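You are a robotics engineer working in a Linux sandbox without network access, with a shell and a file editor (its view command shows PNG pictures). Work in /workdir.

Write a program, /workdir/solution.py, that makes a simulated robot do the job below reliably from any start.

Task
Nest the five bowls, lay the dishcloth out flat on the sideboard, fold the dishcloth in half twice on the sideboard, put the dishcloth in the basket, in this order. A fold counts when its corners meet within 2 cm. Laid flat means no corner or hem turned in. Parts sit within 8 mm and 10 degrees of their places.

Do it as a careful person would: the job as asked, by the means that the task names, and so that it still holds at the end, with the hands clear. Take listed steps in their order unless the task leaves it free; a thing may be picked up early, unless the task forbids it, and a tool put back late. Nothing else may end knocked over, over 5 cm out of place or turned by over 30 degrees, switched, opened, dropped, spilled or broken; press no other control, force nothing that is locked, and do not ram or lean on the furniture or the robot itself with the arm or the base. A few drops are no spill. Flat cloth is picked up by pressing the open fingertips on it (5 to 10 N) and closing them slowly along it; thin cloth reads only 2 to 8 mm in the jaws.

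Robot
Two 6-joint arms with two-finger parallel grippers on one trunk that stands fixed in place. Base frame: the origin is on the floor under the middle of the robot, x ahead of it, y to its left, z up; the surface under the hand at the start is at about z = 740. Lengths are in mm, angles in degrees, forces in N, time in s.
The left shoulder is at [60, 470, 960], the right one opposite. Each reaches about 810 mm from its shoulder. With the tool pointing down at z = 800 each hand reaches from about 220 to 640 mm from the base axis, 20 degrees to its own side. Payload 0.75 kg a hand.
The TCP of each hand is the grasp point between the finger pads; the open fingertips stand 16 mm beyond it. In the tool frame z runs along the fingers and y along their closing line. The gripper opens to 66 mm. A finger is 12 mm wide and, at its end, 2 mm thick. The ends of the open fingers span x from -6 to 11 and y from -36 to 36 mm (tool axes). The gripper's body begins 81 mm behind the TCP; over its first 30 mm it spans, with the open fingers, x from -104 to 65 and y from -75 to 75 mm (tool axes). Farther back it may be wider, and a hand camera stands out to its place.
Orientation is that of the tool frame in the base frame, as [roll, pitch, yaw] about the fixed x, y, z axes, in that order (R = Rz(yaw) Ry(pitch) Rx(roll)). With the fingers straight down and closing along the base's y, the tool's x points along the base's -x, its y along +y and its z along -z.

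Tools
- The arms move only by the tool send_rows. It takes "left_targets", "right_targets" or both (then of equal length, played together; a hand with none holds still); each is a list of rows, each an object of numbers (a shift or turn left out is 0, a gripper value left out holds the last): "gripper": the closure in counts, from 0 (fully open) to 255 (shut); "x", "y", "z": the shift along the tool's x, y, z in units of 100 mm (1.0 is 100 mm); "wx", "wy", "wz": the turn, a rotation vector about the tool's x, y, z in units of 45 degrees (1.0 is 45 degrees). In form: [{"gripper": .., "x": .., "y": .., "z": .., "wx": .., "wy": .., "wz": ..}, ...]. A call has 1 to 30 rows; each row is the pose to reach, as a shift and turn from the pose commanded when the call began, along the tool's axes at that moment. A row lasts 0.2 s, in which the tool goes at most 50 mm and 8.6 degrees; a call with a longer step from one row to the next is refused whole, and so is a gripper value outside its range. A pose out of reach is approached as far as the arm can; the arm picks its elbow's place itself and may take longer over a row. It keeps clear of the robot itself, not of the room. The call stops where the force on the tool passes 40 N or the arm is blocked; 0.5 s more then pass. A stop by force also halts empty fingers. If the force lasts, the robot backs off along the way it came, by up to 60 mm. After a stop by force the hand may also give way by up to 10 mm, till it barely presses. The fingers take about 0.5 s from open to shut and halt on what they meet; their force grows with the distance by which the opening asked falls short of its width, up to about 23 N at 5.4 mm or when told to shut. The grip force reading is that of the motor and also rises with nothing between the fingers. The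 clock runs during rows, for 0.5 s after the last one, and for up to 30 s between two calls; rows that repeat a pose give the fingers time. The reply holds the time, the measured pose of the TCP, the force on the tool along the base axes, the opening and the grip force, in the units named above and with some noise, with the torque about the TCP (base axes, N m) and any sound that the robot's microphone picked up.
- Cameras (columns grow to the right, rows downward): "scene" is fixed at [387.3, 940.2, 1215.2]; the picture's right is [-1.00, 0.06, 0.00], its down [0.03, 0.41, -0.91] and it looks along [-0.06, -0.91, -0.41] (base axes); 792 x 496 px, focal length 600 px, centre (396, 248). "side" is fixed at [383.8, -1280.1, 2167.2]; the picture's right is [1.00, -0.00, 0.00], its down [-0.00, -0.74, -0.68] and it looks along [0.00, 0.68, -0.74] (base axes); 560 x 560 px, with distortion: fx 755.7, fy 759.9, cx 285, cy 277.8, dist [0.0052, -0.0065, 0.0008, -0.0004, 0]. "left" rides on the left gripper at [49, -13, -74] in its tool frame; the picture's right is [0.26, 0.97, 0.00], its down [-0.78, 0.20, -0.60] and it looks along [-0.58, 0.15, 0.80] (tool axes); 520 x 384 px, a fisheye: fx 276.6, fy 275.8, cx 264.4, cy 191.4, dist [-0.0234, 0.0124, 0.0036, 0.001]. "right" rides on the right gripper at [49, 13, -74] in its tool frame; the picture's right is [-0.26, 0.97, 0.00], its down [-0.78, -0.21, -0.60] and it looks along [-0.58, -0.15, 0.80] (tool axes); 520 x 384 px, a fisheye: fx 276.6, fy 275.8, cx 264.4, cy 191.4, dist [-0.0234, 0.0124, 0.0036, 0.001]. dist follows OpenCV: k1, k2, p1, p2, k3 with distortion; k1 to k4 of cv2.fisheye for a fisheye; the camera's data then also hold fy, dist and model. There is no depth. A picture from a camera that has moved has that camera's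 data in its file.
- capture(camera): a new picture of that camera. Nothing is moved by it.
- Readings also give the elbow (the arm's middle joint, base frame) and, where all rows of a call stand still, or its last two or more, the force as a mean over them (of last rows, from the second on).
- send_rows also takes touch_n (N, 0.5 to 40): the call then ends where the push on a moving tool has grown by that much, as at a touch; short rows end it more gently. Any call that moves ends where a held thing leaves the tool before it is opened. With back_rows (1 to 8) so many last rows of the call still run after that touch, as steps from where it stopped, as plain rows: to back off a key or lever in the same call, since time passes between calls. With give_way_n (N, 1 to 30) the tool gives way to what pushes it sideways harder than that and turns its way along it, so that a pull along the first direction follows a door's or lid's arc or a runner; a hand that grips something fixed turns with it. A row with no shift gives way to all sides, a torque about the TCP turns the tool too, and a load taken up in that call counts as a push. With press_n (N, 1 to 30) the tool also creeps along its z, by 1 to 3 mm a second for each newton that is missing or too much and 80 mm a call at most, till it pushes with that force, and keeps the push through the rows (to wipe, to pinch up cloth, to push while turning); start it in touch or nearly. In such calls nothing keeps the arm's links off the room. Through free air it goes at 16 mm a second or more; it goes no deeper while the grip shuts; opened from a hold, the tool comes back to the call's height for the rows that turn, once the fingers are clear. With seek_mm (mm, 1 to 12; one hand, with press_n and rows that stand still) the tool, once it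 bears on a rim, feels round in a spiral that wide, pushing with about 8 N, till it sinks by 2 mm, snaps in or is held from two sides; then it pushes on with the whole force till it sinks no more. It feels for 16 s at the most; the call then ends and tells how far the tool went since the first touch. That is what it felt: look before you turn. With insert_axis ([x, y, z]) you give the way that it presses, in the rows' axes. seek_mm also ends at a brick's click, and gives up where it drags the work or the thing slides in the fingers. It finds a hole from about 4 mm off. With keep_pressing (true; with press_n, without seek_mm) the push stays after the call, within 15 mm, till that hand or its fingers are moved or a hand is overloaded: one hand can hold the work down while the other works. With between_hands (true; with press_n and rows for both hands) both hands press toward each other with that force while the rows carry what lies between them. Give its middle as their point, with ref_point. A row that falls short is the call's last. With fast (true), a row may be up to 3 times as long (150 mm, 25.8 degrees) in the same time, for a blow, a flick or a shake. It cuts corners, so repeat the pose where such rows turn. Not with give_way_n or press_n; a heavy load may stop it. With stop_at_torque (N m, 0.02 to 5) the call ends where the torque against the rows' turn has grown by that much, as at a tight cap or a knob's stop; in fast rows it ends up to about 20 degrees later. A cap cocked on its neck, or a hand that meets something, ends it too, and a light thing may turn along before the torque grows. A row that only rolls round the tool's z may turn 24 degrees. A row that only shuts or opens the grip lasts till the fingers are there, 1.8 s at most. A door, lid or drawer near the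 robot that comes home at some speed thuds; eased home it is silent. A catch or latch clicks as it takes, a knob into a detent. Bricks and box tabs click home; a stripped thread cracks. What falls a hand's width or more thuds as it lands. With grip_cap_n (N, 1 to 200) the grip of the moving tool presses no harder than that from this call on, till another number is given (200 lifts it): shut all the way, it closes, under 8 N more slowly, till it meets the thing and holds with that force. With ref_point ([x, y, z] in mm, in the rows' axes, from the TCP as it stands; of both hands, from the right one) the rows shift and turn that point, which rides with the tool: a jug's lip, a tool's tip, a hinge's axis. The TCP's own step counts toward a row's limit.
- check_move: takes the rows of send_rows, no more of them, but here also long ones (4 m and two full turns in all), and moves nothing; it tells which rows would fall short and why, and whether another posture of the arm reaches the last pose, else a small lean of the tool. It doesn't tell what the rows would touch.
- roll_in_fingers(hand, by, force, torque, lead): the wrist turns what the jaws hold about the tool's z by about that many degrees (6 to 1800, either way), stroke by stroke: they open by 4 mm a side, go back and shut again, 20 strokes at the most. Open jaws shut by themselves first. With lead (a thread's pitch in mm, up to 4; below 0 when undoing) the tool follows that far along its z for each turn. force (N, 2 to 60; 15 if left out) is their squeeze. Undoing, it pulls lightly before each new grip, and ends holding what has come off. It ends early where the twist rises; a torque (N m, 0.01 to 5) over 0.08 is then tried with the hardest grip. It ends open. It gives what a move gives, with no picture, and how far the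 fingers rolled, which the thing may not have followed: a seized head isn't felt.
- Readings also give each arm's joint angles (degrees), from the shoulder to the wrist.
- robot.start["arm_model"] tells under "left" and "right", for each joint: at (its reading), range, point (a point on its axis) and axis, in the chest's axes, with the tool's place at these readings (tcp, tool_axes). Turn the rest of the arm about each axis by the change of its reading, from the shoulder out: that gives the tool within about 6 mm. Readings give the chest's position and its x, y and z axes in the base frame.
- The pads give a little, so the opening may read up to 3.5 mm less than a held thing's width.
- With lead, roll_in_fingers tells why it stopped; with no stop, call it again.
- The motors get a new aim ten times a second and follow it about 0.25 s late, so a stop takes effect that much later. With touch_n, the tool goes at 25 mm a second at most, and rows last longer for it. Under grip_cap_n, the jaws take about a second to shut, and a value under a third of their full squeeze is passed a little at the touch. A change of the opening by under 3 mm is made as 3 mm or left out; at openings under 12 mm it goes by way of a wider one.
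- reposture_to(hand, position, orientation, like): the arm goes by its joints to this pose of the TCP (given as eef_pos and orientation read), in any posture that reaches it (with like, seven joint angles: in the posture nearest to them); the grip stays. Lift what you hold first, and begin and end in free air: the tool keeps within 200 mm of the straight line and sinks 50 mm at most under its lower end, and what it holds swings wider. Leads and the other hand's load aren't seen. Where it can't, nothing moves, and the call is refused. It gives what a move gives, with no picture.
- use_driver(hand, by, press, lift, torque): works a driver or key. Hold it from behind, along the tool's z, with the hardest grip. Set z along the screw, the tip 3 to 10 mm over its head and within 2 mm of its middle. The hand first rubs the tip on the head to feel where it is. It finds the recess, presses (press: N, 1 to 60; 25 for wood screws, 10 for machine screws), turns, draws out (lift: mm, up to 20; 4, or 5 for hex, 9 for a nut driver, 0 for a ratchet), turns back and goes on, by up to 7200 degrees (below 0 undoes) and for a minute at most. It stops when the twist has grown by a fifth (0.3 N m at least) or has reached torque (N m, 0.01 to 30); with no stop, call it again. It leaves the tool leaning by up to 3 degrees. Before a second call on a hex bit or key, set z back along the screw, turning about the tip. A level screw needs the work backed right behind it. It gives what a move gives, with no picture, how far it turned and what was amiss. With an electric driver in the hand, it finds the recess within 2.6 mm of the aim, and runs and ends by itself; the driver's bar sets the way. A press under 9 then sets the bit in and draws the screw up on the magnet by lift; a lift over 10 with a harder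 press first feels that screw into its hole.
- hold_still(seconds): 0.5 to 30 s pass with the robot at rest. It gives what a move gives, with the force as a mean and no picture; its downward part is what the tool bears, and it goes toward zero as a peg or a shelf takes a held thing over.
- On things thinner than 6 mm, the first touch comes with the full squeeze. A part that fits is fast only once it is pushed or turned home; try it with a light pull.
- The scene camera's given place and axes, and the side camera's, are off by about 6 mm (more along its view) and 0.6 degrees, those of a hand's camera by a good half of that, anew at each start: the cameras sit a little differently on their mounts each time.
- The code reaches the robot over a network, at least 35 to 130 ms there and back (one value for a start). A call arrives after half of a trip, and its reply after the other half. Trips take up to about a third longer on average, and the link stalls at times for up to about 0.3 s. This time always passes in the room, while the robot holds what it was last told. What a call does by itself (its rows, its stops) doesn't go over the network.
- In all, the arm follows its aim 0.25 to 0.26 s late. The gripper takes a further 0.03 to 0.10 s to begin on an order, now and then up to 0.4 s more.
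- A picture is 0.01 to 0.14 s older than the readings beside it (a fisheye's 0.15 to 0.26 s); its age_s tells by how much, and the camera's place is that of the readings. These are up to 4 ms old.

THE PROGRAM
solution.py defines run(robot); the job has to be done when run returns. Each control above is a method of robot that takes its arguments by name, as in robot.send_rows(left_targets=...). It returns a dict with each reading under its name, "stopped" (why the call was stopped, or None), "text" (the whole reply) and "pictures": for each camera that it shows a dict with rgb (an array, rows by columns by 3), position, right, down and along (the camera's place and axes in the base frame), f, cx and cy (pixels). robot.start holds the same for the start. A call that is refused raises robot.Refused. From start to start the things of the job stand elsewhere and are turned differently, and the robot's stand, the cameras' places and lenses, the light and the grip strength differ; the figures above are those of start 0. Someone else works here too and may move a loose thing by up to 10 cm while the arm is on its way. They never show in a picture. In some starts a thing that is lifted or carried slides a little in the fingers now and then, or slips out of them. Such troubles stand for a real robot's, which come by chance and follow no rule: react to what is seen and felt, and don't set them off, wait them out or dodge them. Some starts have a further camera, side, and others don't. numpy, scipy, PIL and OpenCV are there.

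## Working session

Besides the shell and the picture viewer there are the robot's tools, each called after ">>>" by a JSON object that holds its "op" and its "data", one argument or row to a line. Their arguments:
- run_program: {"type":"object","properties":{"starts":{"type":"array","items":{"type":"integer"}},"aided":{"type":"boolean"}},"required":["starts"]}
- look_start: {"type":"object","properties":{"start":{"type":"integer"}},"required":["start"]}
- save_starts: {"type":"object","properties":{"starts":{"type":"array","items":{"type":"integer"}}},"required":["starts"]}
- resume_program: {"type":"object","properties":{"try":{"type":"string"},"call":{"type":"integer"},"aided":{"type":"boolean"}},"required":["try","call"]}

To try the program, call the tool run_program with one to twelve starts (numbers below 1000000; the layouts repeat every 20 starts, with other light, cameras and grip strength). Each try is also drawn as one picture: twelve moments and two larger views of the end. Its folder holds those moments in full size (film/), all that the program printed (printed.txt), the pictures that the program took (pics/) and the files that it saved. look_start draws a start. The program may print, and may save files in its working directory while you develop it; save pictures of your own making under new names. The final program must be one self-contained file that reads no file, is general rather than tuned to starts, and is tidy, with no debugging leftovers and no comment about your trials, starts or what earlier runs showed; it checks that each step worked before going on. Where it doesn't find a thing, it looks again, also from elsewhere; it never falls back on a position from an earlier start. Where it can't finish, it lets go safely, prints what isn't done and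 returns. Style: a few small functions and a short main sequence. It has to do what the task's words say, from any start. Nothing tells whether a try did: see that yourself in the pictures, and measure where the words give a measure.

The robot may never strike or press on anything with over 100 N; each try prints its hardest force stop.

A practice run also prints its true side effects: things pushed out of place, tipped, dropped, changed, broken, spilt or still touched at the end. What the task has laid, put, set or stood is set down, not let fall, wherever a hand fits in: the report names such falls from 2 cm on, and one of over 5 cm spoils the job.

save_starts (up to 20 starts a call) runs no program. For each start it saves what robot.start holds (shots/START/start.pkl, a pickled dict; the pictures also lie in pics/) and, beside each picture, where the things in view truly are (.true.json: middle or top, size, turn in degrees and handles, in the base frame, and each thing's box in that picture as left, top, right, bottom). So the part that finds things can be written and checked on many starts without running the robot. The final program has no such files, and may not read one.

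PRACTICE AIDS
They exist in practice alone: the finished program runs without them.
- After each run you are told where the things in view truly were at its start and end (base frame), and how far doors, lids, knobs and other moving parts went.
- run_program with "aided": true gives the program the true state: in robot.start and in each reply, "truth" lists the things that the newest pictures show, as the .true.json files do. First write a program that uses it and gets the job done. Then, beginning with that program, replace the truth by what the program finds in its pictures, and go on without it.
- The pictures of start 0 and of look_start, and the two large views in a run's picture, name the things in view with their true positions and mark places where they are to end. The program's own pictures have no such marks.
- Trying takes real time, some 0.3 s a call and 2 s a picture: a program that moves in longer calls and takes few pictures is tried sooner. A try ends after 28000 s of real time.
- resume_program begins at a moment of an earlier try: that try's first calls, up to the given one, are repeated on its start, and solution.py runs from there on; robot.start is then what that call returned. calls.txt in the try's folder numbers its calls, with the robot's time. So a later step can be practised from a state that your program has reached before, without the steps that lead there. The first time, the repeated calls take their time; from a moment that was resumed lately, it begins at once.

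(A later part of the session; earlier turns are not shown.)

```bash
cd /workdir && ls && ls dev src && wc -l src/*.py
```

```text
__pycache__
dev
old
pics
runs
shots
solution.py
src
src_070
start0
v
dev:
a1.py
a10.py
a11.py
a12.py
a2.py
a3.py
a4.py
a5.py
a6.py
a7.py
a8.py
a9.py
b1.py
b2.py
b3.py
bo.py
bo2.py
bo3.py
build.sh
bw.py
c1.py
c2.py
c3.py
c4.py
c5.py
c6.py
c7.py
c8.py
cal.pkl
col.py
count
crop.py
e1.py
e2.py
e3.py
e4.py
e5.py
e6.py
e7.py
geo.py
hook.py
hook_old.py
k1.py
last.py
lib0.py
load.py
m1.py
m10.py
m11.py
m12.py
m13.py
m14.py
m15.py
m16.py
m17.py
m18.py
m19.py
m2.py
m20.py
m21.py
m22.py
m23.py
m24.py
m25.py
m26.py
m27.py
m28.py
m29.py
m3.py
m30.py
m31.py
m32.py
m33.py
m34.py
m35.py
m36.py
m4.py
m5.py
m6.py
m7.py
m8.py
m9.py
mont.py
n1.py
n2.py
n3.py
n4.py
n5.py
n6.py
n7.py
n8.py
show.sh
sum.sh
t1.py
t2.py
t3.py
t4.py
t5.py
t6.py
t7.py
t8.py
tlog.py
views.py
xp.py
xq.py
xr.py
xs.py
xt.py
xu.py
xv.py

src:
1_core.py
2_ways.py
3_view.py
4_bowls.py
5_cloth_view.py
6_cloth.py
7_main.py
  308 src/1_core.py
   63 src/2_ways.py
  279 src/3_view.py
  196 src/4_bowls.py
  118 src/5_cloth_view.py
  293 src/6_cloth.py
   27 src/7_main.py
 1284 total
```

```bash
cd /workdir && cat src/1_core.py src/2_ways.py
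```

```text
"""Nest five bowls, spread a dishcloth, fold it in half twice and lay it in the basket.

Lengths are in mm and angles in degrees, in the robot's base frame. The arms' readings are
off by several degrees, so they are first calibrated against what the hand cameras see.
"""
import cv2
import numpy as np
from scipy.spatial.transform import Rotation

TOP = 740.0                                   # height of the sideboard's top
UP = np.array([0.0, 0.0, 1.0])
OPEN = 66.0                                   # widest opening of the fingers
TIP = np.array([3.5, 0.0, 16.0])              # middle of the fingertips, tool frame
HAND = np.array([(x, side * y, z) for side in (-1, 1) for x, y, z in [   # the hand's outermost points
    (-106, 24, -92), (-106, 24, -140), (-37, 75, -65), (37, 75, -65), (-37, 75, -105), (37, 75, -105),
    (67, 28, -70), (-32, 55, -45), (32, 55, -45), (-40, 40, -210), (40, 40, -210)]], float)


class Unfinished(Exception):
    """A step of the job could not be done."""


class Mishap(Unfinished):
    """A try at a step went wrong; it may be made again."""


# ---------------------------------------------------------------- geometry

def unit(v):
    return v / np.maximum(np.linalg.norm(v, axis=-1, keepdims=True), 1e-9)


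def turn(vector):
    return Rotation.from_rotvec(vector, degrees=True).as_matrix()


def turn_vector(matrix):
    return Rotation.from_matrix(matrix).as_rotvec(degrees=True)


def level(heading):
    return np.array([np.cos(np.radians(heading)), np.sin(np.radians(heading)), 0.0])


def bearing(vector):
    return np.degrees(np.arctan2(vector[1], vector[0]))


def apart(a, b):
    """Distance between two points, seen from above."""
    return np.linalg.norm(a[:2] - b[:2])


def at(xy, height=0.0):
    """The point so high over the sideboard."""
    return np.array([xy[0], xy[1], TOP + height])


def pointing(yaw=0.0, lean=0.0, heading=0.0):
    """Tool axes: fingers down, turned by yaw, their tips then swung by lean toward heading."""
    return turn(lean * level(heading - 90)) @ turn(yaw * UP) @ np.diag([-1.0, 1.0, -1.0])


def fit(misses, expected, spread, scales, start=None):
    """Parameters that make the misses (pixels) small, outliers aside, and stay near the expected.

    One Gauss-Newton step is made for each scale, the size of miss that still counts in full."""
    x = np.array(expected if start is None else start, float)
    stiffness = (3.0 / np.asarray(spread, float)) ** 2
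    for scale in scales:
        here = misses(x)
        slopes = np.array([misses(x + step) - here for step in np.eye(len(x)) * 0.02]) / 0.02
        weighted = slopes / (1 + (here / scale) ** 2)
        x -= np.linalg.solve(weighted @ slopes.T + np.diag(stiffness),
                             weighted @ here + stiffness * (x - expected))
    return x


# ---------------------------------------------------------------- arms

class Arm:
    """One arm. Poses are (fingertip point, tool axes), corrected by the calibration."""
    JOINTS = [0, 1, 3, 4, 5, 6]
    FRICTION = np.array([0.12, 0.95, 0.35, 0.12, 0.17, 0.12])     # each joint's dead band
    GIVE = np.array([0.33, 0.36, 0.2, 0.5, 0.15, 0.8])            # its yield, degrees per N m
    asked = OPEN                                                  # the opening last asked for

    def __init__(self, name, start):
        model = start["arm_model"][name]
        chest, axes = np.array(start["chest position"]), np.array(start["chest axes"])
        self.name, self.side = name, 1 if name == "left" else -1
        self.zero, self.range = (np.array(model[key])[self.JOINTS] for key in ("at", "range"))
        self.points = chest + np.array(model["point"])[self.JOINTS] @ axes
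        self.axes = unit(np.array(model["axis"])[self.JOINTS] @ axes)
        self.tool = (chest + model["tcp"] @ axes,
                     Rotation.from_matrix((model["tool_axes"] @ axes).T).as_matrix())
        self.offset = np.zeros(6)             # true joint angles less their readings
        self.read(start)
        self.rebase()
        tcp, axes, _ = self.chain(self.joints)
        picture = start["pictures"][name]
        lens = np.array([picture[key] for key in ("right", "down", "along")]).T
        self.mount = ((picture["position"] - tcp) @ axes,
                      Rotation.from_matrix(axes.T @ lens).as_matrix())

    def chain(self, joints):
        """TCP, tool axes and Jacobian at these joint angles."""
        spin, shift, points, axes = np.eye(3), np.zeros(3), [], []
        turns = turn(self.axes * (joints - self.zero)[:, None])
        for step, point, axis in zip(turns, self.points, self.axes):
            points.append(spin @ point + shift)
            axes.append(spin @ axis)
            shift, spin = shift + spin @ (point - step @ point), spin @ step
        tcp, axes = spin @ self.tool[0] + shift, np.array(axes)
        jacobian = np.vstack([np.radians(np.cross(axes, tcp - points)).T, 3 * axes.T])
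        return tcp, spin @ self.tool[1], jacobian

    def solve(self, tcp, axes, joints):
        """Joint angles near the given ones for a pose of the TCP, or None."""
        for _ in range(30):
            here, now, jacobian = self.chain(joints)
            miss = np.r_[tcp - here, 3 * turn_vector(axes @ now.T)]
            if np.linalg.norm(miss) < 0.03:
                return joints
            step = np.linalg.solve(jacobian.T @ jacobian + 0.01 * np.eye(6), jacobian.T @ miss)
            joints = joints + step / max(1.0, abs(step).max() / 25)
        return None

    def joints_for(self, pose, near):
        """Readings at which the fingertips truly have this pose, or None."""
        joints = self.solve(pose[0] - pose[1] @ TIP, pose[1], near + self.offset)
        return None if joints is None else joints - self.offset

    def pose_at(self, joints):
        tcp, axes, _ = self.chain(joints + self.offset)
        return tcp + axes @ TIP, axes

    def posture(self, pose):
        """Readings for a pose with the elbow up and the wrist not wound round, or None."""
        swing = -self.side * bearing(pose[0] - self.points[0])
        yaw = bearing(np.cross(pose[1][:, 1], UP))
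        joints = self.joints_for(pose, np.array([swing, 30, 80, 0, 65, swing + self.side * yaw]))
        return None if joints is None else (joints + 180) % 360 - 180

    def ease(self, pose):
        """Degrees to spare in a pose before a joint limit, a stretched elbow or a straight wrist."""
        joints = self.posture(pose)
        if joints is None:
            return -90.0
        limits = np.r_[joints - self.range[:, 0], self.range[:, 1] - joints].min()
        return min(limits - 3, joints[2] - 28, joints[4] - 12)

    def read(self, reply):
        axes = Rotation.from_euler("xyz", reply[self.name + "_orientation"], degrees=True)
        joints = np.array(reply[self.name + "_joint angles"])[self.JOINTS]
        exact = self.solve(np.array(reply[self.name + "_eef_pos"]), axes.as_matrix(), joints)
        self.joints = joints if exact is None else exact
        self.width = reply[self.name + "_width"]
        self.force = np.array(reply[self.name + "_force"])
        shoulder = self.chain(self.joints)[2][:, 1]
        torque = np.degrees(shoulder[:3]) @ self.force + 1000 * shoulder[3:] / 3 @ reply[self.name + "_moment"]
        self.load = torque / np.degrees(shoulder[2])      # upward force, as the shoulder feels it

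    def rebase(self):
        """Take the present readings as the command, as the robot does after a stop."""
        self.aim = self.command = self.joints
        self.lead = np.zeros(6)               # slack taken up in the way each joint last moved
        self.sag = np.zeros(6)                # what the command needs beyond the aim

    @property
    def pose(self):
        return self.pose_at(self.joints)

    @property
    def holding(self):
        return self.asked == 0 and 0.8 < self.width < 16

    @property
    def goal(self):
        return self.pose_at(self.aim)

    def commands_along(self, poses, press):
        """Joint commands that lead through the poses, bearing down with a force, slack taken up."""
        aim, lead, commands = self.aim, self.lead, []
        for pose in poses:
            joints = self.joints_for(pose, aim)
            if joints is None:
                raise Unfinished(f"the {self.name} hand cannot reach {pose[0].round()}")
            aim, lead = joints, np.clip(lead + 5 * (joints - aim), -self.FRICTION, self.FRICTION)
            torque = -press * np.degrees(self.chain(aim)[2][2]) / 1000 if press else 0.0
            commands.append(aim + lead + self.sag + self.GIVE * torque)
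        return commands, aim, lead

    def row(self, base, command):
        """The row that takes the arm from one joint command to another."""
        (tcp0, axes0, _), (tcp, axes, _) = self.chain(base), self.chain(command)
        return np.r_[(tcp - tcp0) @ axes0 / 100, turn_vector(axes0.T @ axes) / 45]


def between(start, end, share):
    return (start[0] + share * (end[0] - start[0]),
            turn(share * turn_vector(end[1] @ start[1].T)) @ start[1])


def shifted(pose, shift):
    return pose[0] + shift, pose[1]


class Body:
    """Both arms, the link to the robot and what is known of the sideboard."""

    def __init__(self, robot):
        self.robot = robot
        self.left, self.right = Arm("left", robot.start), Arm("right", robot.start)
        self.arms = (self.left, self.right)
        self.front = self.wall = None         # x of the top's front and back edges
        self.bowls = bowl_set()

    def send(self, commands, grip=None, **options):
        """Play joint commands {arm: [...]}, with openings per row; False if the robot stopped."""
        trail = {arm: [arm.command] for arm in commands}
        widths = []
        for index in range(len(next(iter(commands.values())))):
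            steps = [arm.row(trail[arm][-1], commands[arm][index]) for arm in commands]
            parts = int(max(max(np.linalg.norm(s[:3]) / 0.46, np.linalg.norm(s[3:]) / 0.18)
                            for s in steps)) + 1
            for arm in commands:
                trail[arm] += list(np.linspace(trail[arm][-1], commands[arm][index], parts + 1)[1:])
            widths += [None if grip is None else grip[index]] * parts
        for first in range(0, len(widths), 30):
            targets = {}
            for arm in commands:
                rows = []
                for command, width in zip(trail[arm][first + 1:first + 31], widths[first:]):
                    row = arm.row(trail[arm][first], command).tolist()
                    rows.append(dict(zip(("x", "y", "z", "wx", "wy", "wz"), row)))
                    if width is not None:
                        rows[-1]["gripper"], arm.asked = float(255 * (1 - width / OPEN)), width
                targets[arm.name + "_targets"] = rows
                arm.command = command
            reply = self.robot.send_rows(**targets, **options)
            for arm in self.arms:
                arm.read(reply)
            if reply["stopped"] or "out of reach" in reply["text"]:
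                for arm in commands:
                    arm.rebase()
                return False
        return True

    def move(self, routes, speed=180.0, width=None, rest=1, press=0.0, **options):
        """Take arms through their poses {arm: [...]} in step; False if the robot stopped."""
        trails = {arm: [arm.goal] for arm in routes}
        for index in range(len(next(iter(routes.values())))):
            legs = [(trails[arm][-1], routes[arm][index]) for arm in routes]
            rows = int(max(max(np.linalg.norm(b[0] - a[0]) / (0.2 * speed),
                               np.linalg.norm(turn_vector(b[1] @ a[1].T)) / 7) for a, b in legs)) + 1
            for arm, (start, end) in zip(routes, legs):
                trails[arm] += [between(start, end, k / rows) for k in range(1, rows + 1)]
        plans = {arm: arm.commands_along(trail[1:] + trail[-1:] * rest, press)
                 for arm, trail in trails.items()}
        commands = {arm: plan[0] for arm, plan in plans.items()}
        for arm, plan in plans.items():
            arm.aim, arm.lead = plan[1:]
        count = len(next(iter(commands.values())))
        return self.send(commands, None if width is None else [width] * count, **options)

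    def go(self, routes, tolerance=None, **how):
        """Move through free air and, with a tolerance, correct until the readings are within it."""
        if not self.move(routes, **how):
            raise Mishap("an arm was stopped on its way")
        for _ in range(5 if tolerance else 0):
            off = [arm for arm in routes if np.linalg.norm(arm.pose[0] - arm.goal[0]) > tolerance]
            if not off:
                break
            for arm in off:
                miss = arm.aim - arm.joints
                arm.lead = np.where(abs(miss) > 0.1, np.sign(miss) * arm.FRICTION, arm.lead)
                arm.sag = np.clip(arm.sag + miss * (abs(miss) > 0.1), -2, 2)
            self.send({arm: [arm.aim + arm.lead + arm.sag] * 2 for arm in off})

    def fingers(self, arms, width, rows=1):
        """Bring the fingers to an opening, over so many rows."""
        widths = np.linspace(max(arm.width for arm in arms), width, rows + 1)[1:]
        return self.send({arm: [arm.command] * rows for arm in arms}, list(widths))

    def room(self, pose):
        """How far the hand stays from the wall and from the robot's stand."""
        depth = pose[0][0] + (HAND - TIP) @ pose[1][0]
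        return min(self.wall - depth.max(), depth.min() - self.front + 50)

    def park_pose(self, arm):
        return at((340, 400 * arm.side), 210), pointing()

    def begin(self, arm):
        """Go to the rest pose by an absolute move, so that the command is known from here on."""
        tip, axes = self.park_pose(arm)
        angles = Rotation.from_matrix(axes).as_euler("xyz", degrees=True)
        reply = self.robot.reposture_to(hand=arm.name, position=(tip - axes @ TIP).tolist(),
                                        orientation=angles.tolist())
        arm.read(reply)
        arm.rebase()
        arm.aim = arm.command = arm.joints_for((tip, axes), arm.joints)

    def look(self, arm):
        picture = self.robot.capture(camera=arm.name)["pictures"][arm.name]
        return View(picture, arm)



# ---------------------------------------------------------------- ways of the hands

def travel(body, arm, pose, clearance=75.0, **how):
    """Go to a pose by a way on which the fingertips keep a height over the sideboard."""
    start, end = [(at(p, max(p[2] - TOP, clearance)), axes) for p, axes in (arm.goal, pose)]
    route = [start] if start[0][2] > arm.goal[0][2] + 1 else []
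    joints = arm.posture(pose)
    if joints is not None and abs(joints - arm.aim)[5] > 80:
        for share in (1 / 3, 2 / 3):
            route.append((between(start, end, share)[0], arm.pose_at(arm.aim + share * (joints - arm.aim))[1]))
    route += [end] if end[0][2] > pose[0][2] + 1 else []
    body.go({arm: route + [pose]}, **how)


def make_way(body, arm, point):
    """Take the other hand off to its own side, if it is near a point that this one is going to."""
    other = body.right if arm is body.left else body.left
    if (other.goal[0][1] - point[1]) * other.side < 230:
        aside = np.clip(point[1] + 300 * other.side, -420, 420)
        travel(body, other, (at((340, aside), 150), pointing()), rest=0)


def overlook(body, arm, point, distance=230):
    """A view of a point from as nearly straight above as the arm allows."""
    make_way(body, arm, point)
    sight = np.array([-0.33, 0.08 * arm.side, 0.94])
    away = bearing(point - arm.points[0])
    for lean, heading in ((-16, 0), (-8, 0), (0, 0), (10, away), (20, away), (30, away), (40, away)):
        axes = pointing(0, lean, heading)
        pose = point - axes @ (distance * sight + arm.mount[0] - TIP), axes
        if arm.ease(pose) > 8 and body.room(pose) > 15:
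            break
    travel(body, arm, pose, rest=2, width=OPEN)
    return body.look(arm)


def carry(body, stations, speed=70, tolerance=None):
    """Take what the hands hold through the stations, each a pose for every hand."""
    for station in stations:
        routes = {arm: [pose] for arm, pose in station.items()}
        for _ in range(3):
            arrived = body.move(routes, speed, rest=int(station is stations[-1]))
            if not all(arm.holding for arm in station):
                raise Mishap("the fingers lost their hold")
            if arrived:
                break
        else:
            raise Mishap("an arm was stopped on its way")
    if tolerance:
        body.go(routes, tolerance=tolerance)


def let_go(body, arms):
    """Set down whatever these hands hold, open them and raise them clear."""
    holding = [arm for arm in arms if arm.holding]
    if holding:
        body.move({arm: [(at(arm.pose[0], 18), arm.pose[1])] for arm in holding}, speed=60, touch_n=10)
        body.fingers(holding, 12)
    body.move({arm: [(at(arm.pose[0], max(85, arm.pose[0][2] - TOP)), arm.pose[1])] for arm in arms}, speed=70)
    body.fingers(arms, OPEN)
```

```bash
cd /workdir && cat src/6_cloth.py src/7_main.py
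```

```text
# ---------------------------------------------------------------- laying the cloth flat

FLAT = at((420, 5))                           # middle of the cloth when it lies spread
OUTWARD = (135, -135, -45, 45)                # to its corners: near left, near right, far right, far left


def touching(point, yaw, lean, heading):
    """Pose in which the lower edge of the leaning fingertips is at the point's height."""
    return point + UP * 5.5 * np.sin(np.radians(abs(lean))), pointing(yaw, lean, heading)


def draw(body, corners):
    """Press a fingertip on each of the corners {index: place} and slide it to where it belongs."""
    starts, ends = {}, {}
    for index, corner in corners.items():
        arm, out = body.left if OUTWARD[index] > 0 else body.right, level(OUTWARD[index])
        goal = FLAT + np.sign(out) * (BREADTH / 2, LENGTH / 2, 0) + 3 * out
        start, end = (at(point - 24 * out, 2) for point in (corner, goal))
        farthest = max(start, end, key=lambda point: apart(point, arm.points[0]))
        away = bearing(farthest - arm.points[0])
        lean = next((lean for lean in (0, 10, 20, 30) if arm.ease(touching(farthest, away, lean, away)) > 14), 35)
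        starts[arm], ends[arm] = touching(start, away, lean, away), touching(end, away, lean, away)
        travel(body, arm, shifted(starts[arm], 45 * UP), clearance=55, width=12, rest=0)
    body.go(raised(starts, 14), speed=80, tolerance=1.5)
    body.go(raised(starts, 2), speed=40, rest=0)
    body.go(raised(starts, 0), press=6)
    body.go(raised(ends, 0), press=6, speed=40, rest=2)
    body.go(raised(ends, 70), speed=70, rest=0)


def raised(poses, height):
    """Routes that take the hands to so high over their poses."""
    return {arm: [shifted(pose, height * UP)] for arm, pose in poses.items()}


def lies_flat(corners, plans):
    """Whether the cloth is as long, broad and large as it can be, and where it was drawn to."""
    sides = [apart(corners[i], corners[(i + 1) % 4]) for i in range(4)]
    area = np.any([plan.cloth for plan in plans], axis=0).sum() / (LENGTH * BREADTH)
    diagonals = [apart(corners[i], corners[i + 2]) for i in range(2)]
    trace("flat?", np.round(sides), np.round(diagonals), round(area, 3), truly(body=None))
    return (min(np.array(sides) - 2 * (LENGTH, BREADTH)) > -11 and area > 0.91
            and min(diagonals) > np.hypot(LENGTH, BREADTH) - 12 and apart(np.mean(corners, axis=0), FLAT) < 20)


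def lay_flat(body):
    """Draw the corners out, singly and then against each other, till the cloth lies flat; its corners."""
    plan = find_cloth(body)
    corners = [plan.corner(heading) for heading in OUTWARD]
    for count, indices in enumerate([(2,), (3,), (0,)] + [(3, 1), (2, 0)] * 5):
        if count >= 6:
            corners, plans = map(list, zip(*[see_corner(body, *each) for each in zip(OUTWARD, corners)]))
            if lies_flat(corners, plans + [find_cloth(body)]):
                return corners
        else:
            for index in indices:
                corners[index], _ = see_corner(body, OUTWARD[index], corners[index])
        draw(body, {index: corners[index] for index in indices})
        trace("drawn", indices, truly(body))
        for index in indices:
            corners[index] = FLAT + np.sign(level(OUTWARD[index])) * (BREADTH / 2, LENGTH / 2, 0)
    raise Unfinished("the dishcloth would not lie flat")


# ---------------------------------------------------------------- pinching it up

def roll_of(axes):
    """By how many degrees the fingers' closing line is off level."""
    return np.degrees(np.arcsin(axes[2, 1]))


def press_level(body, poses, force, free):
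    """Bear down with a force beyond the free loads, rolling each hand till both its fingertips bear."""
    goals, push = dict(poses), dict.fromkeys(poses, 0.6 * force)
    for _ in range(6):
        commands = {}
        for arm, goal in goals.items():
            commands[arm], arm.aim, arm.lead = arm.commands_along([goal] * 2, push[arm])
        body.send(commands)
        rolls = {arm: roll_of(arm.pose[1]) for arm in poses}
        lacks = {arm: force - (arm.load - free[arm]) for arm in poses}
        if max(map(abs, rolls.values())) < 0.3 and max(lacks.values()) < 1:
            break
        for arm, (tip, axes) in goals.items():
            if abs(rolls[arm]) >= 0.3:
                goals[arm] = tip, turn(-rolls[arm] * unit(np.cross(axes[:, 1], UP))) @ axes
            push[arm] += 0.7 * max(lacks[arm], 0)
    trace("press", [((arm.pose[0] - poses[arm][0]).round(1).tolist(), round(arm.load - free[arm], 1), round(rolls[arm], 2)) for arm in poses])


def ease_off(body, arms, height):
    """Raise pressing fingertips by a small height, with the elbow: the shoulder moves only in jerks."""
    goals = {arm: arm.pose[0][2] + height for arm in arms}
    for arm in arms:
        arm.aim, arm.lead = arm.joints, np.zeros(6)
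    for _ in range(7):
        lacks = {arm: goals[arm] - arm.pose[0][2] for arm in arms}
        trace("ease", [(round(height - lacks[arm], 1), round(roll_of(arm.pose[1]), 1)) for arm in arms])
        if max(lacks.values()) < 0.7:
            break
        for arm in arms:
            if lacks[arm] >= 0.7:
                jacobian = arm.chain(arm.joints + arm.offset)[2][2:, 2:]
                arm.aim = arm.aim + np.r_[0, 0, np.linalg.solve(jacobian, [min(lacks[arm], 2), 0, 0, 0])]
        body.send({arm: [arm.aim + arm.sag] * 2 for arm in arms})


def close_slowly(body, arms, width):
    """Close the fingers to an opening at 40 mm a second; False if the robot stopped that."""
    return body.fingers(arms, width, rows=max(2, round((max(arm.width for arm in arms) - width) / 8)))


def gather(body, poses, force, halfway):
    """Pinch up a ridge: press, close half way so that all layers buckle, ease off and shut."""
    arms = list(poses)
    body.go(raised(poses, 14), speed=80, tolerance=1.2)
    body.go(raised(poses, 4), speed=30)
    free = {arm: arm.load for arm in arms}
    for _ in range(3):
        press_level(body, poses, force, free)
        close_slowly(body, arms, halfway)
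        if max(arm.width for arm in arms) < halfway + 6:
            break
    trace("closed", [(arm.width, round(arm.load - free[arm], 1)) for arm in arms], truly(body))
    if halfway:
        ease_off(body, arms, V['rise'])
        for _ in range(3):
            if close_slowly(body, arms, 0):
                break
    trace("shut", [arm.width for arm in arms], truly(body))
    if not all(arm.holding for arm in arms):
        raise Mishap("the fingers did not catch the dishcloth")


def release(body, arms):
    """Open the fingers a little and draw them back along themselves."""
    body.fingers(arms, 18)
    body.go({arm: [shifted(arm.goal, -55 * arm.goal[1][:, 2])] for arm in arms}, speed=60, rest=0)


# ---------------------------------------------------------------- folding it

STRIP = at((338, -50))                        # where the hands lay down the first crease
QUARTER = at((435, -10))                      # and the second


def hem_grip(body, arm, near, far):
    """Hover over the middle of the hem between two corners; the pose for pinching it there."""
    along = bearing(far - near)
    inward = along - 90 * arm.side
    middle = (near + far) / 2 + 19 * level(inward)
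    travel(body, arm, shifted(touching(middle, inward - 11, 8, inward - 11), 45 * UP), 60, width=41, rest=2)
    view = body.look(arm)
    hem, border = Plan(view, body).edge(middle, inward + 180), nearest_border(view, middle, along)
    trace("hem", arm.name, round(apart(hem, middle), 1), None if border is None else (border - middle).round(1), truly(body))
    if abs(apart(hem, middle) - 19) > 14:
        raise Mishap("the dishcloth is no longer where it was laid")
    spot = (middle if border is None else border) + (19 - apart(hem, middle)) * level(inward)
    return touching(at(spot, 2), inward - 11, 8, inward - 11)


def fold_once(body, corners):
    """Lift the cloth by the middles of its short hems, so that it hangs in half, and lay it down."""
    poses = {body.right: hem_grip(body, body.right, corners[1], corners[2]),
             body.left: hem_grip(body, body.left, corners[0], corners[3])}
    gather(body, poses, 9, 0)
    left, right = (poses[arm][0] for arm in body.arms)

    def station(middle, height, roll):
        return {arm: (at(middle + [0, arm.side * (apart(left, right) / 2 + 1.5), 0], height),
                      turn([0, -roll, 0]) @ pointing(-90 * arm.side, 8, -90 * arm.side)) for arm in body.arms}

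    carry(body, [station((left + right) / 2, 150, 0), station(STRIP + [150, 0, 0], 145, 10)], tolerance=2.5)
    body.robot.hold_still(seconds=1)
    trace("hang", truly(body))
    carry(body, [station(STRIP + [ahead, 0, 0], height, roll) for ahead, height, roll in (
        (145, 130, 12), (115, 110, 15), (62, 68, 25), (18, 24, 32), (0, 10, 32))], speed=60)
    trace("low", [(arm.pose[0] - arm.goal[0]).round(1).tolist() for arm in body.arms], truly(body))
    release(body, body.arms)


def strip_grips(body):
    """Look the once folded cloth over; the poses for pinching its middle line with both hands."""
    left, right = (see_corner(body, 45 * side, STRIP + [130, side * LENGTH / 2, 0])[0] for side in (1, -1))
    heading = bearing(left - right) - 90
    middle = at((left + right) / 2 - 55 * level(heading), 4)
    plan = Plan(overlook(body, body.right, middle, 220), body)
    hem = plan.edge(middle, heading)
    breadth = apart(hem, plan.edge(middle, heading + 180))
    trace("FOLD1", round(apart(left, right)), round(breadth), round(heading, 1), truly(body))
    if abs(apart(left, right) - LENGTH) > 25 or abs(breadth - BREADTH / 2) > 25:
        raise Mishap("the first fold did not come out even")
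    poses = {}
    for arm, inside, lean in ((body.right, 22, 0), (body.left, 112, 33)):
        spot = hem - inside * level(heading)
        border = nearest_border(plan.view, spot, heading + 90)
        trace("border", None if border is None else (border - spot).round(1))
        poses[arm] = touching((spot if border is None else border) + 5 * level(heading), heading, lean, heading)
    return poses


def fold_again(body):
    """Lift the strip by its middle line, turn it and draw it back on over the front edge."""
    left, right = body.arms
    poses = strip_grips(body)
    travel(body, right, shifted(poses[right], 30 * UP), clearance=60, width=OPEN)
    travel(body, left, shifted(poses[left], np.array([0, 130, 40])), clearance=60, width=OPEN, rest=0)
    body.go({left: [shifted(poses[left], 30 * UP)]}, speed=90)
    gather(body, poses, 5, V['half'])
    near, far = poses[left][0], poses[right][0]
    middle, facing = (near + far) / 2, bearing(far - near)

    def station(xy, height, heading, left_lean, right_lean, roll=0):
        reach = (apart(near, far) / 2 + 1.5) * level(heading)
        return {arm: (at(xy, height) - arm.side * reach, turn([0, roll, 0]) @ pointing(heading, lean, heading))
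                for arm, lean in ((left, left_lean), (right, right_lean))}

    x, y, gap = *QUARTER[:2], body.front - 19
    carry(body, [station(middle, 30, facing, 33, 0), station(middle - [20, 0, 0], 100, facing, 33, 0),
                 station(middle - [45, 10, 0], 195, facing - 10, 33, -2), station((355, y - 25), 195, -45, 30, -10),
                 station((320, y - 10), 195, -70, 28, -20), station((gap, y), 195, -90, 25, -22)], tolerance=2.5)
    body.robot.hold_still(seconds=1)
    trace("hang", truly(body))
    carry(body, [station((ahead, y), height, -90, 25, -22, roll) for ahead, height, roll in (
        (gap, 125, 0), (290, 75, 15), (340, 35, 24), (x - 30, 16, 20))], speed=60)
    carry(body, [station((x, y), 11, -90, 25, -22, 5)], speed=40, tolerance=2)
    trace("low", [(arm.pose[0] - arm.goal[0]).round(1).tolist() for arm in body.arms], truly(body))
    release(body, body.arms)


# ---------------------------------------------------------------- putting it in the basket

def quarter_outline(body, point, height):
    """Plan of the twice folded cloth near a point, and its middle, if its outline is a tidy quarter."""
    plan = Plan(overlook(body, body.right, point - [20, 10, 0], 280), body, height)
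    if len(plan.points) < 5000:
        raise Mishap("the folded dishcloth is not where it was laid")
    middle, sides, angle = cv2.minAreaRect(plan.points.astype(np.float32))
    trace("QUARTER", np.round(middle), np.round(sides), round(angle), len(plan.points), truly(body))
    if abs(np.sort(sides) - (BREADTH / 2, LENGTH / 2)).max() > 30:
        raise Mishap("the second fold did not come out even")
    return plan, at(middle), angle


def crease_pose(point, heading, roll=0, lean=15):
    """Pose of the right hand with its fingers closing across a crease that faces a heading."""
    return point, turn(roll * level(heading + 90)) @ pointing(heading + 90, lean, heading + 90)


def take_quarter(body):
    """Take the quarter by the faces of the ridge that stands along its crease; the crease's heading."""
    arm = body.right
    plan, middle, angle = quarter_outline(body, QUARTER - [70, 0, 0], 5)
    heading = (angle + 45) % 90 - 45
    crease = Plan(plan.view, body, 24).edge(middle, heading) - 6 * level(heading)
    trace("crease", crease.round(), round(heading, 1))
    pose = crease_pose(at(crease, 11), heading, 8)
    travel(body, arm, shifted(pose, 45 * UP), clearance=70, width=40, rest=0)
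    body.go({arm: [shifted(pose, 22 * UP)]}, speed=60, tolerance=1.5)
    body.go({arm: [pose]}, speed=40, tolerance=1.5)
    trace("over", (arm.pose[0] - arm.goal[0]).round(1), truly(body))
    for _ in range(3):
        if close_slowly(body, [arm], 0):
            break
    trace("shut", arm.width, truly(body))
    if not arm.holding:
        raise Mishap("the fingers did not catch the dishcloth")
    return heading


def put_in_basket(body):
    """Swing the quarter round on the sideboard and draw it, crease first, over the basket's rim."""
    arm = body.right
    basket, turned = find_basket(body)
    facing = take_quarter(body)
    heading = turned - 90
    start, lane = at(arm.pose[0]), basket - 10 * level(turned)
    entry = lane - 150 * level(heading) + 25 * level(turned)
    swing = heading - 6 - facing
    pivot = (start + entry) / 2 + np.cross(UP, entry - start) / (2 * np.tan(np.radians(swing / 2)))
    stations = [crease_pose(at(pivot + turn(share * swing * UP) @ (start - pivot), height), facing + share * swing)
                for share, height in ((0.08, 20), (0.25, 35), (0.5, 50), (0.75, 70), (1, 78))]
    stations += [crease_pose(at(lane + ahead * level(heading) + aside * level(turned), height), heading, 0, lean)
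                 for ahead, aside, height, lean in ((-70, 16, 78, 10), (0, 8, 68, 10), (45, 2, 35, 5), (66, 0, 14, 0))]
    carry(body, [{arm: pose} for pose in stations[:-1]], speed=50, tolerance=3)
    carry(body, [{arm: stations[-1]}], speed=50)
    trace("low", (arm.pose[0] - arm.goal[0]).round(1), truly(body))
    release(body, [arm])
    middle = quarter_outline(body, basket, 12)[1]
    if apart(middle, basket) > 35:
        raise Unfinished("the dishcloth is not wholly in the basket")


# ---------------------------------------------------------------- the job

def do_job(body):
    for arm in body.arms:
        body.begin(arm)
    calibrate(body, body.bowls, survey(body))
    trace([arm.offset.round(1).tolist() for arm in body.arms], round(body.front, 1), round(body.wall, 1))
    nest_bowls(body)
    make_room(body)
    checkpoint(body, "slid")
    corners = lay_flat(body)
    checkpoint(body, "flat", corners)
    fold_once(body, corners)
    checkpoint(body, "fold1")
    fold_again(body)
    checkpoint(body, "fold2")
    put_in_basket(body)


def run(robot):
    body = Body(robot)
    try:
        do_job(body)
    except (Unfinished, robot.Refused) as why:
        trace("UNFINISHED", why)
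        print(f"Not done: {why}.")
    let_go(body, body.arms)
```

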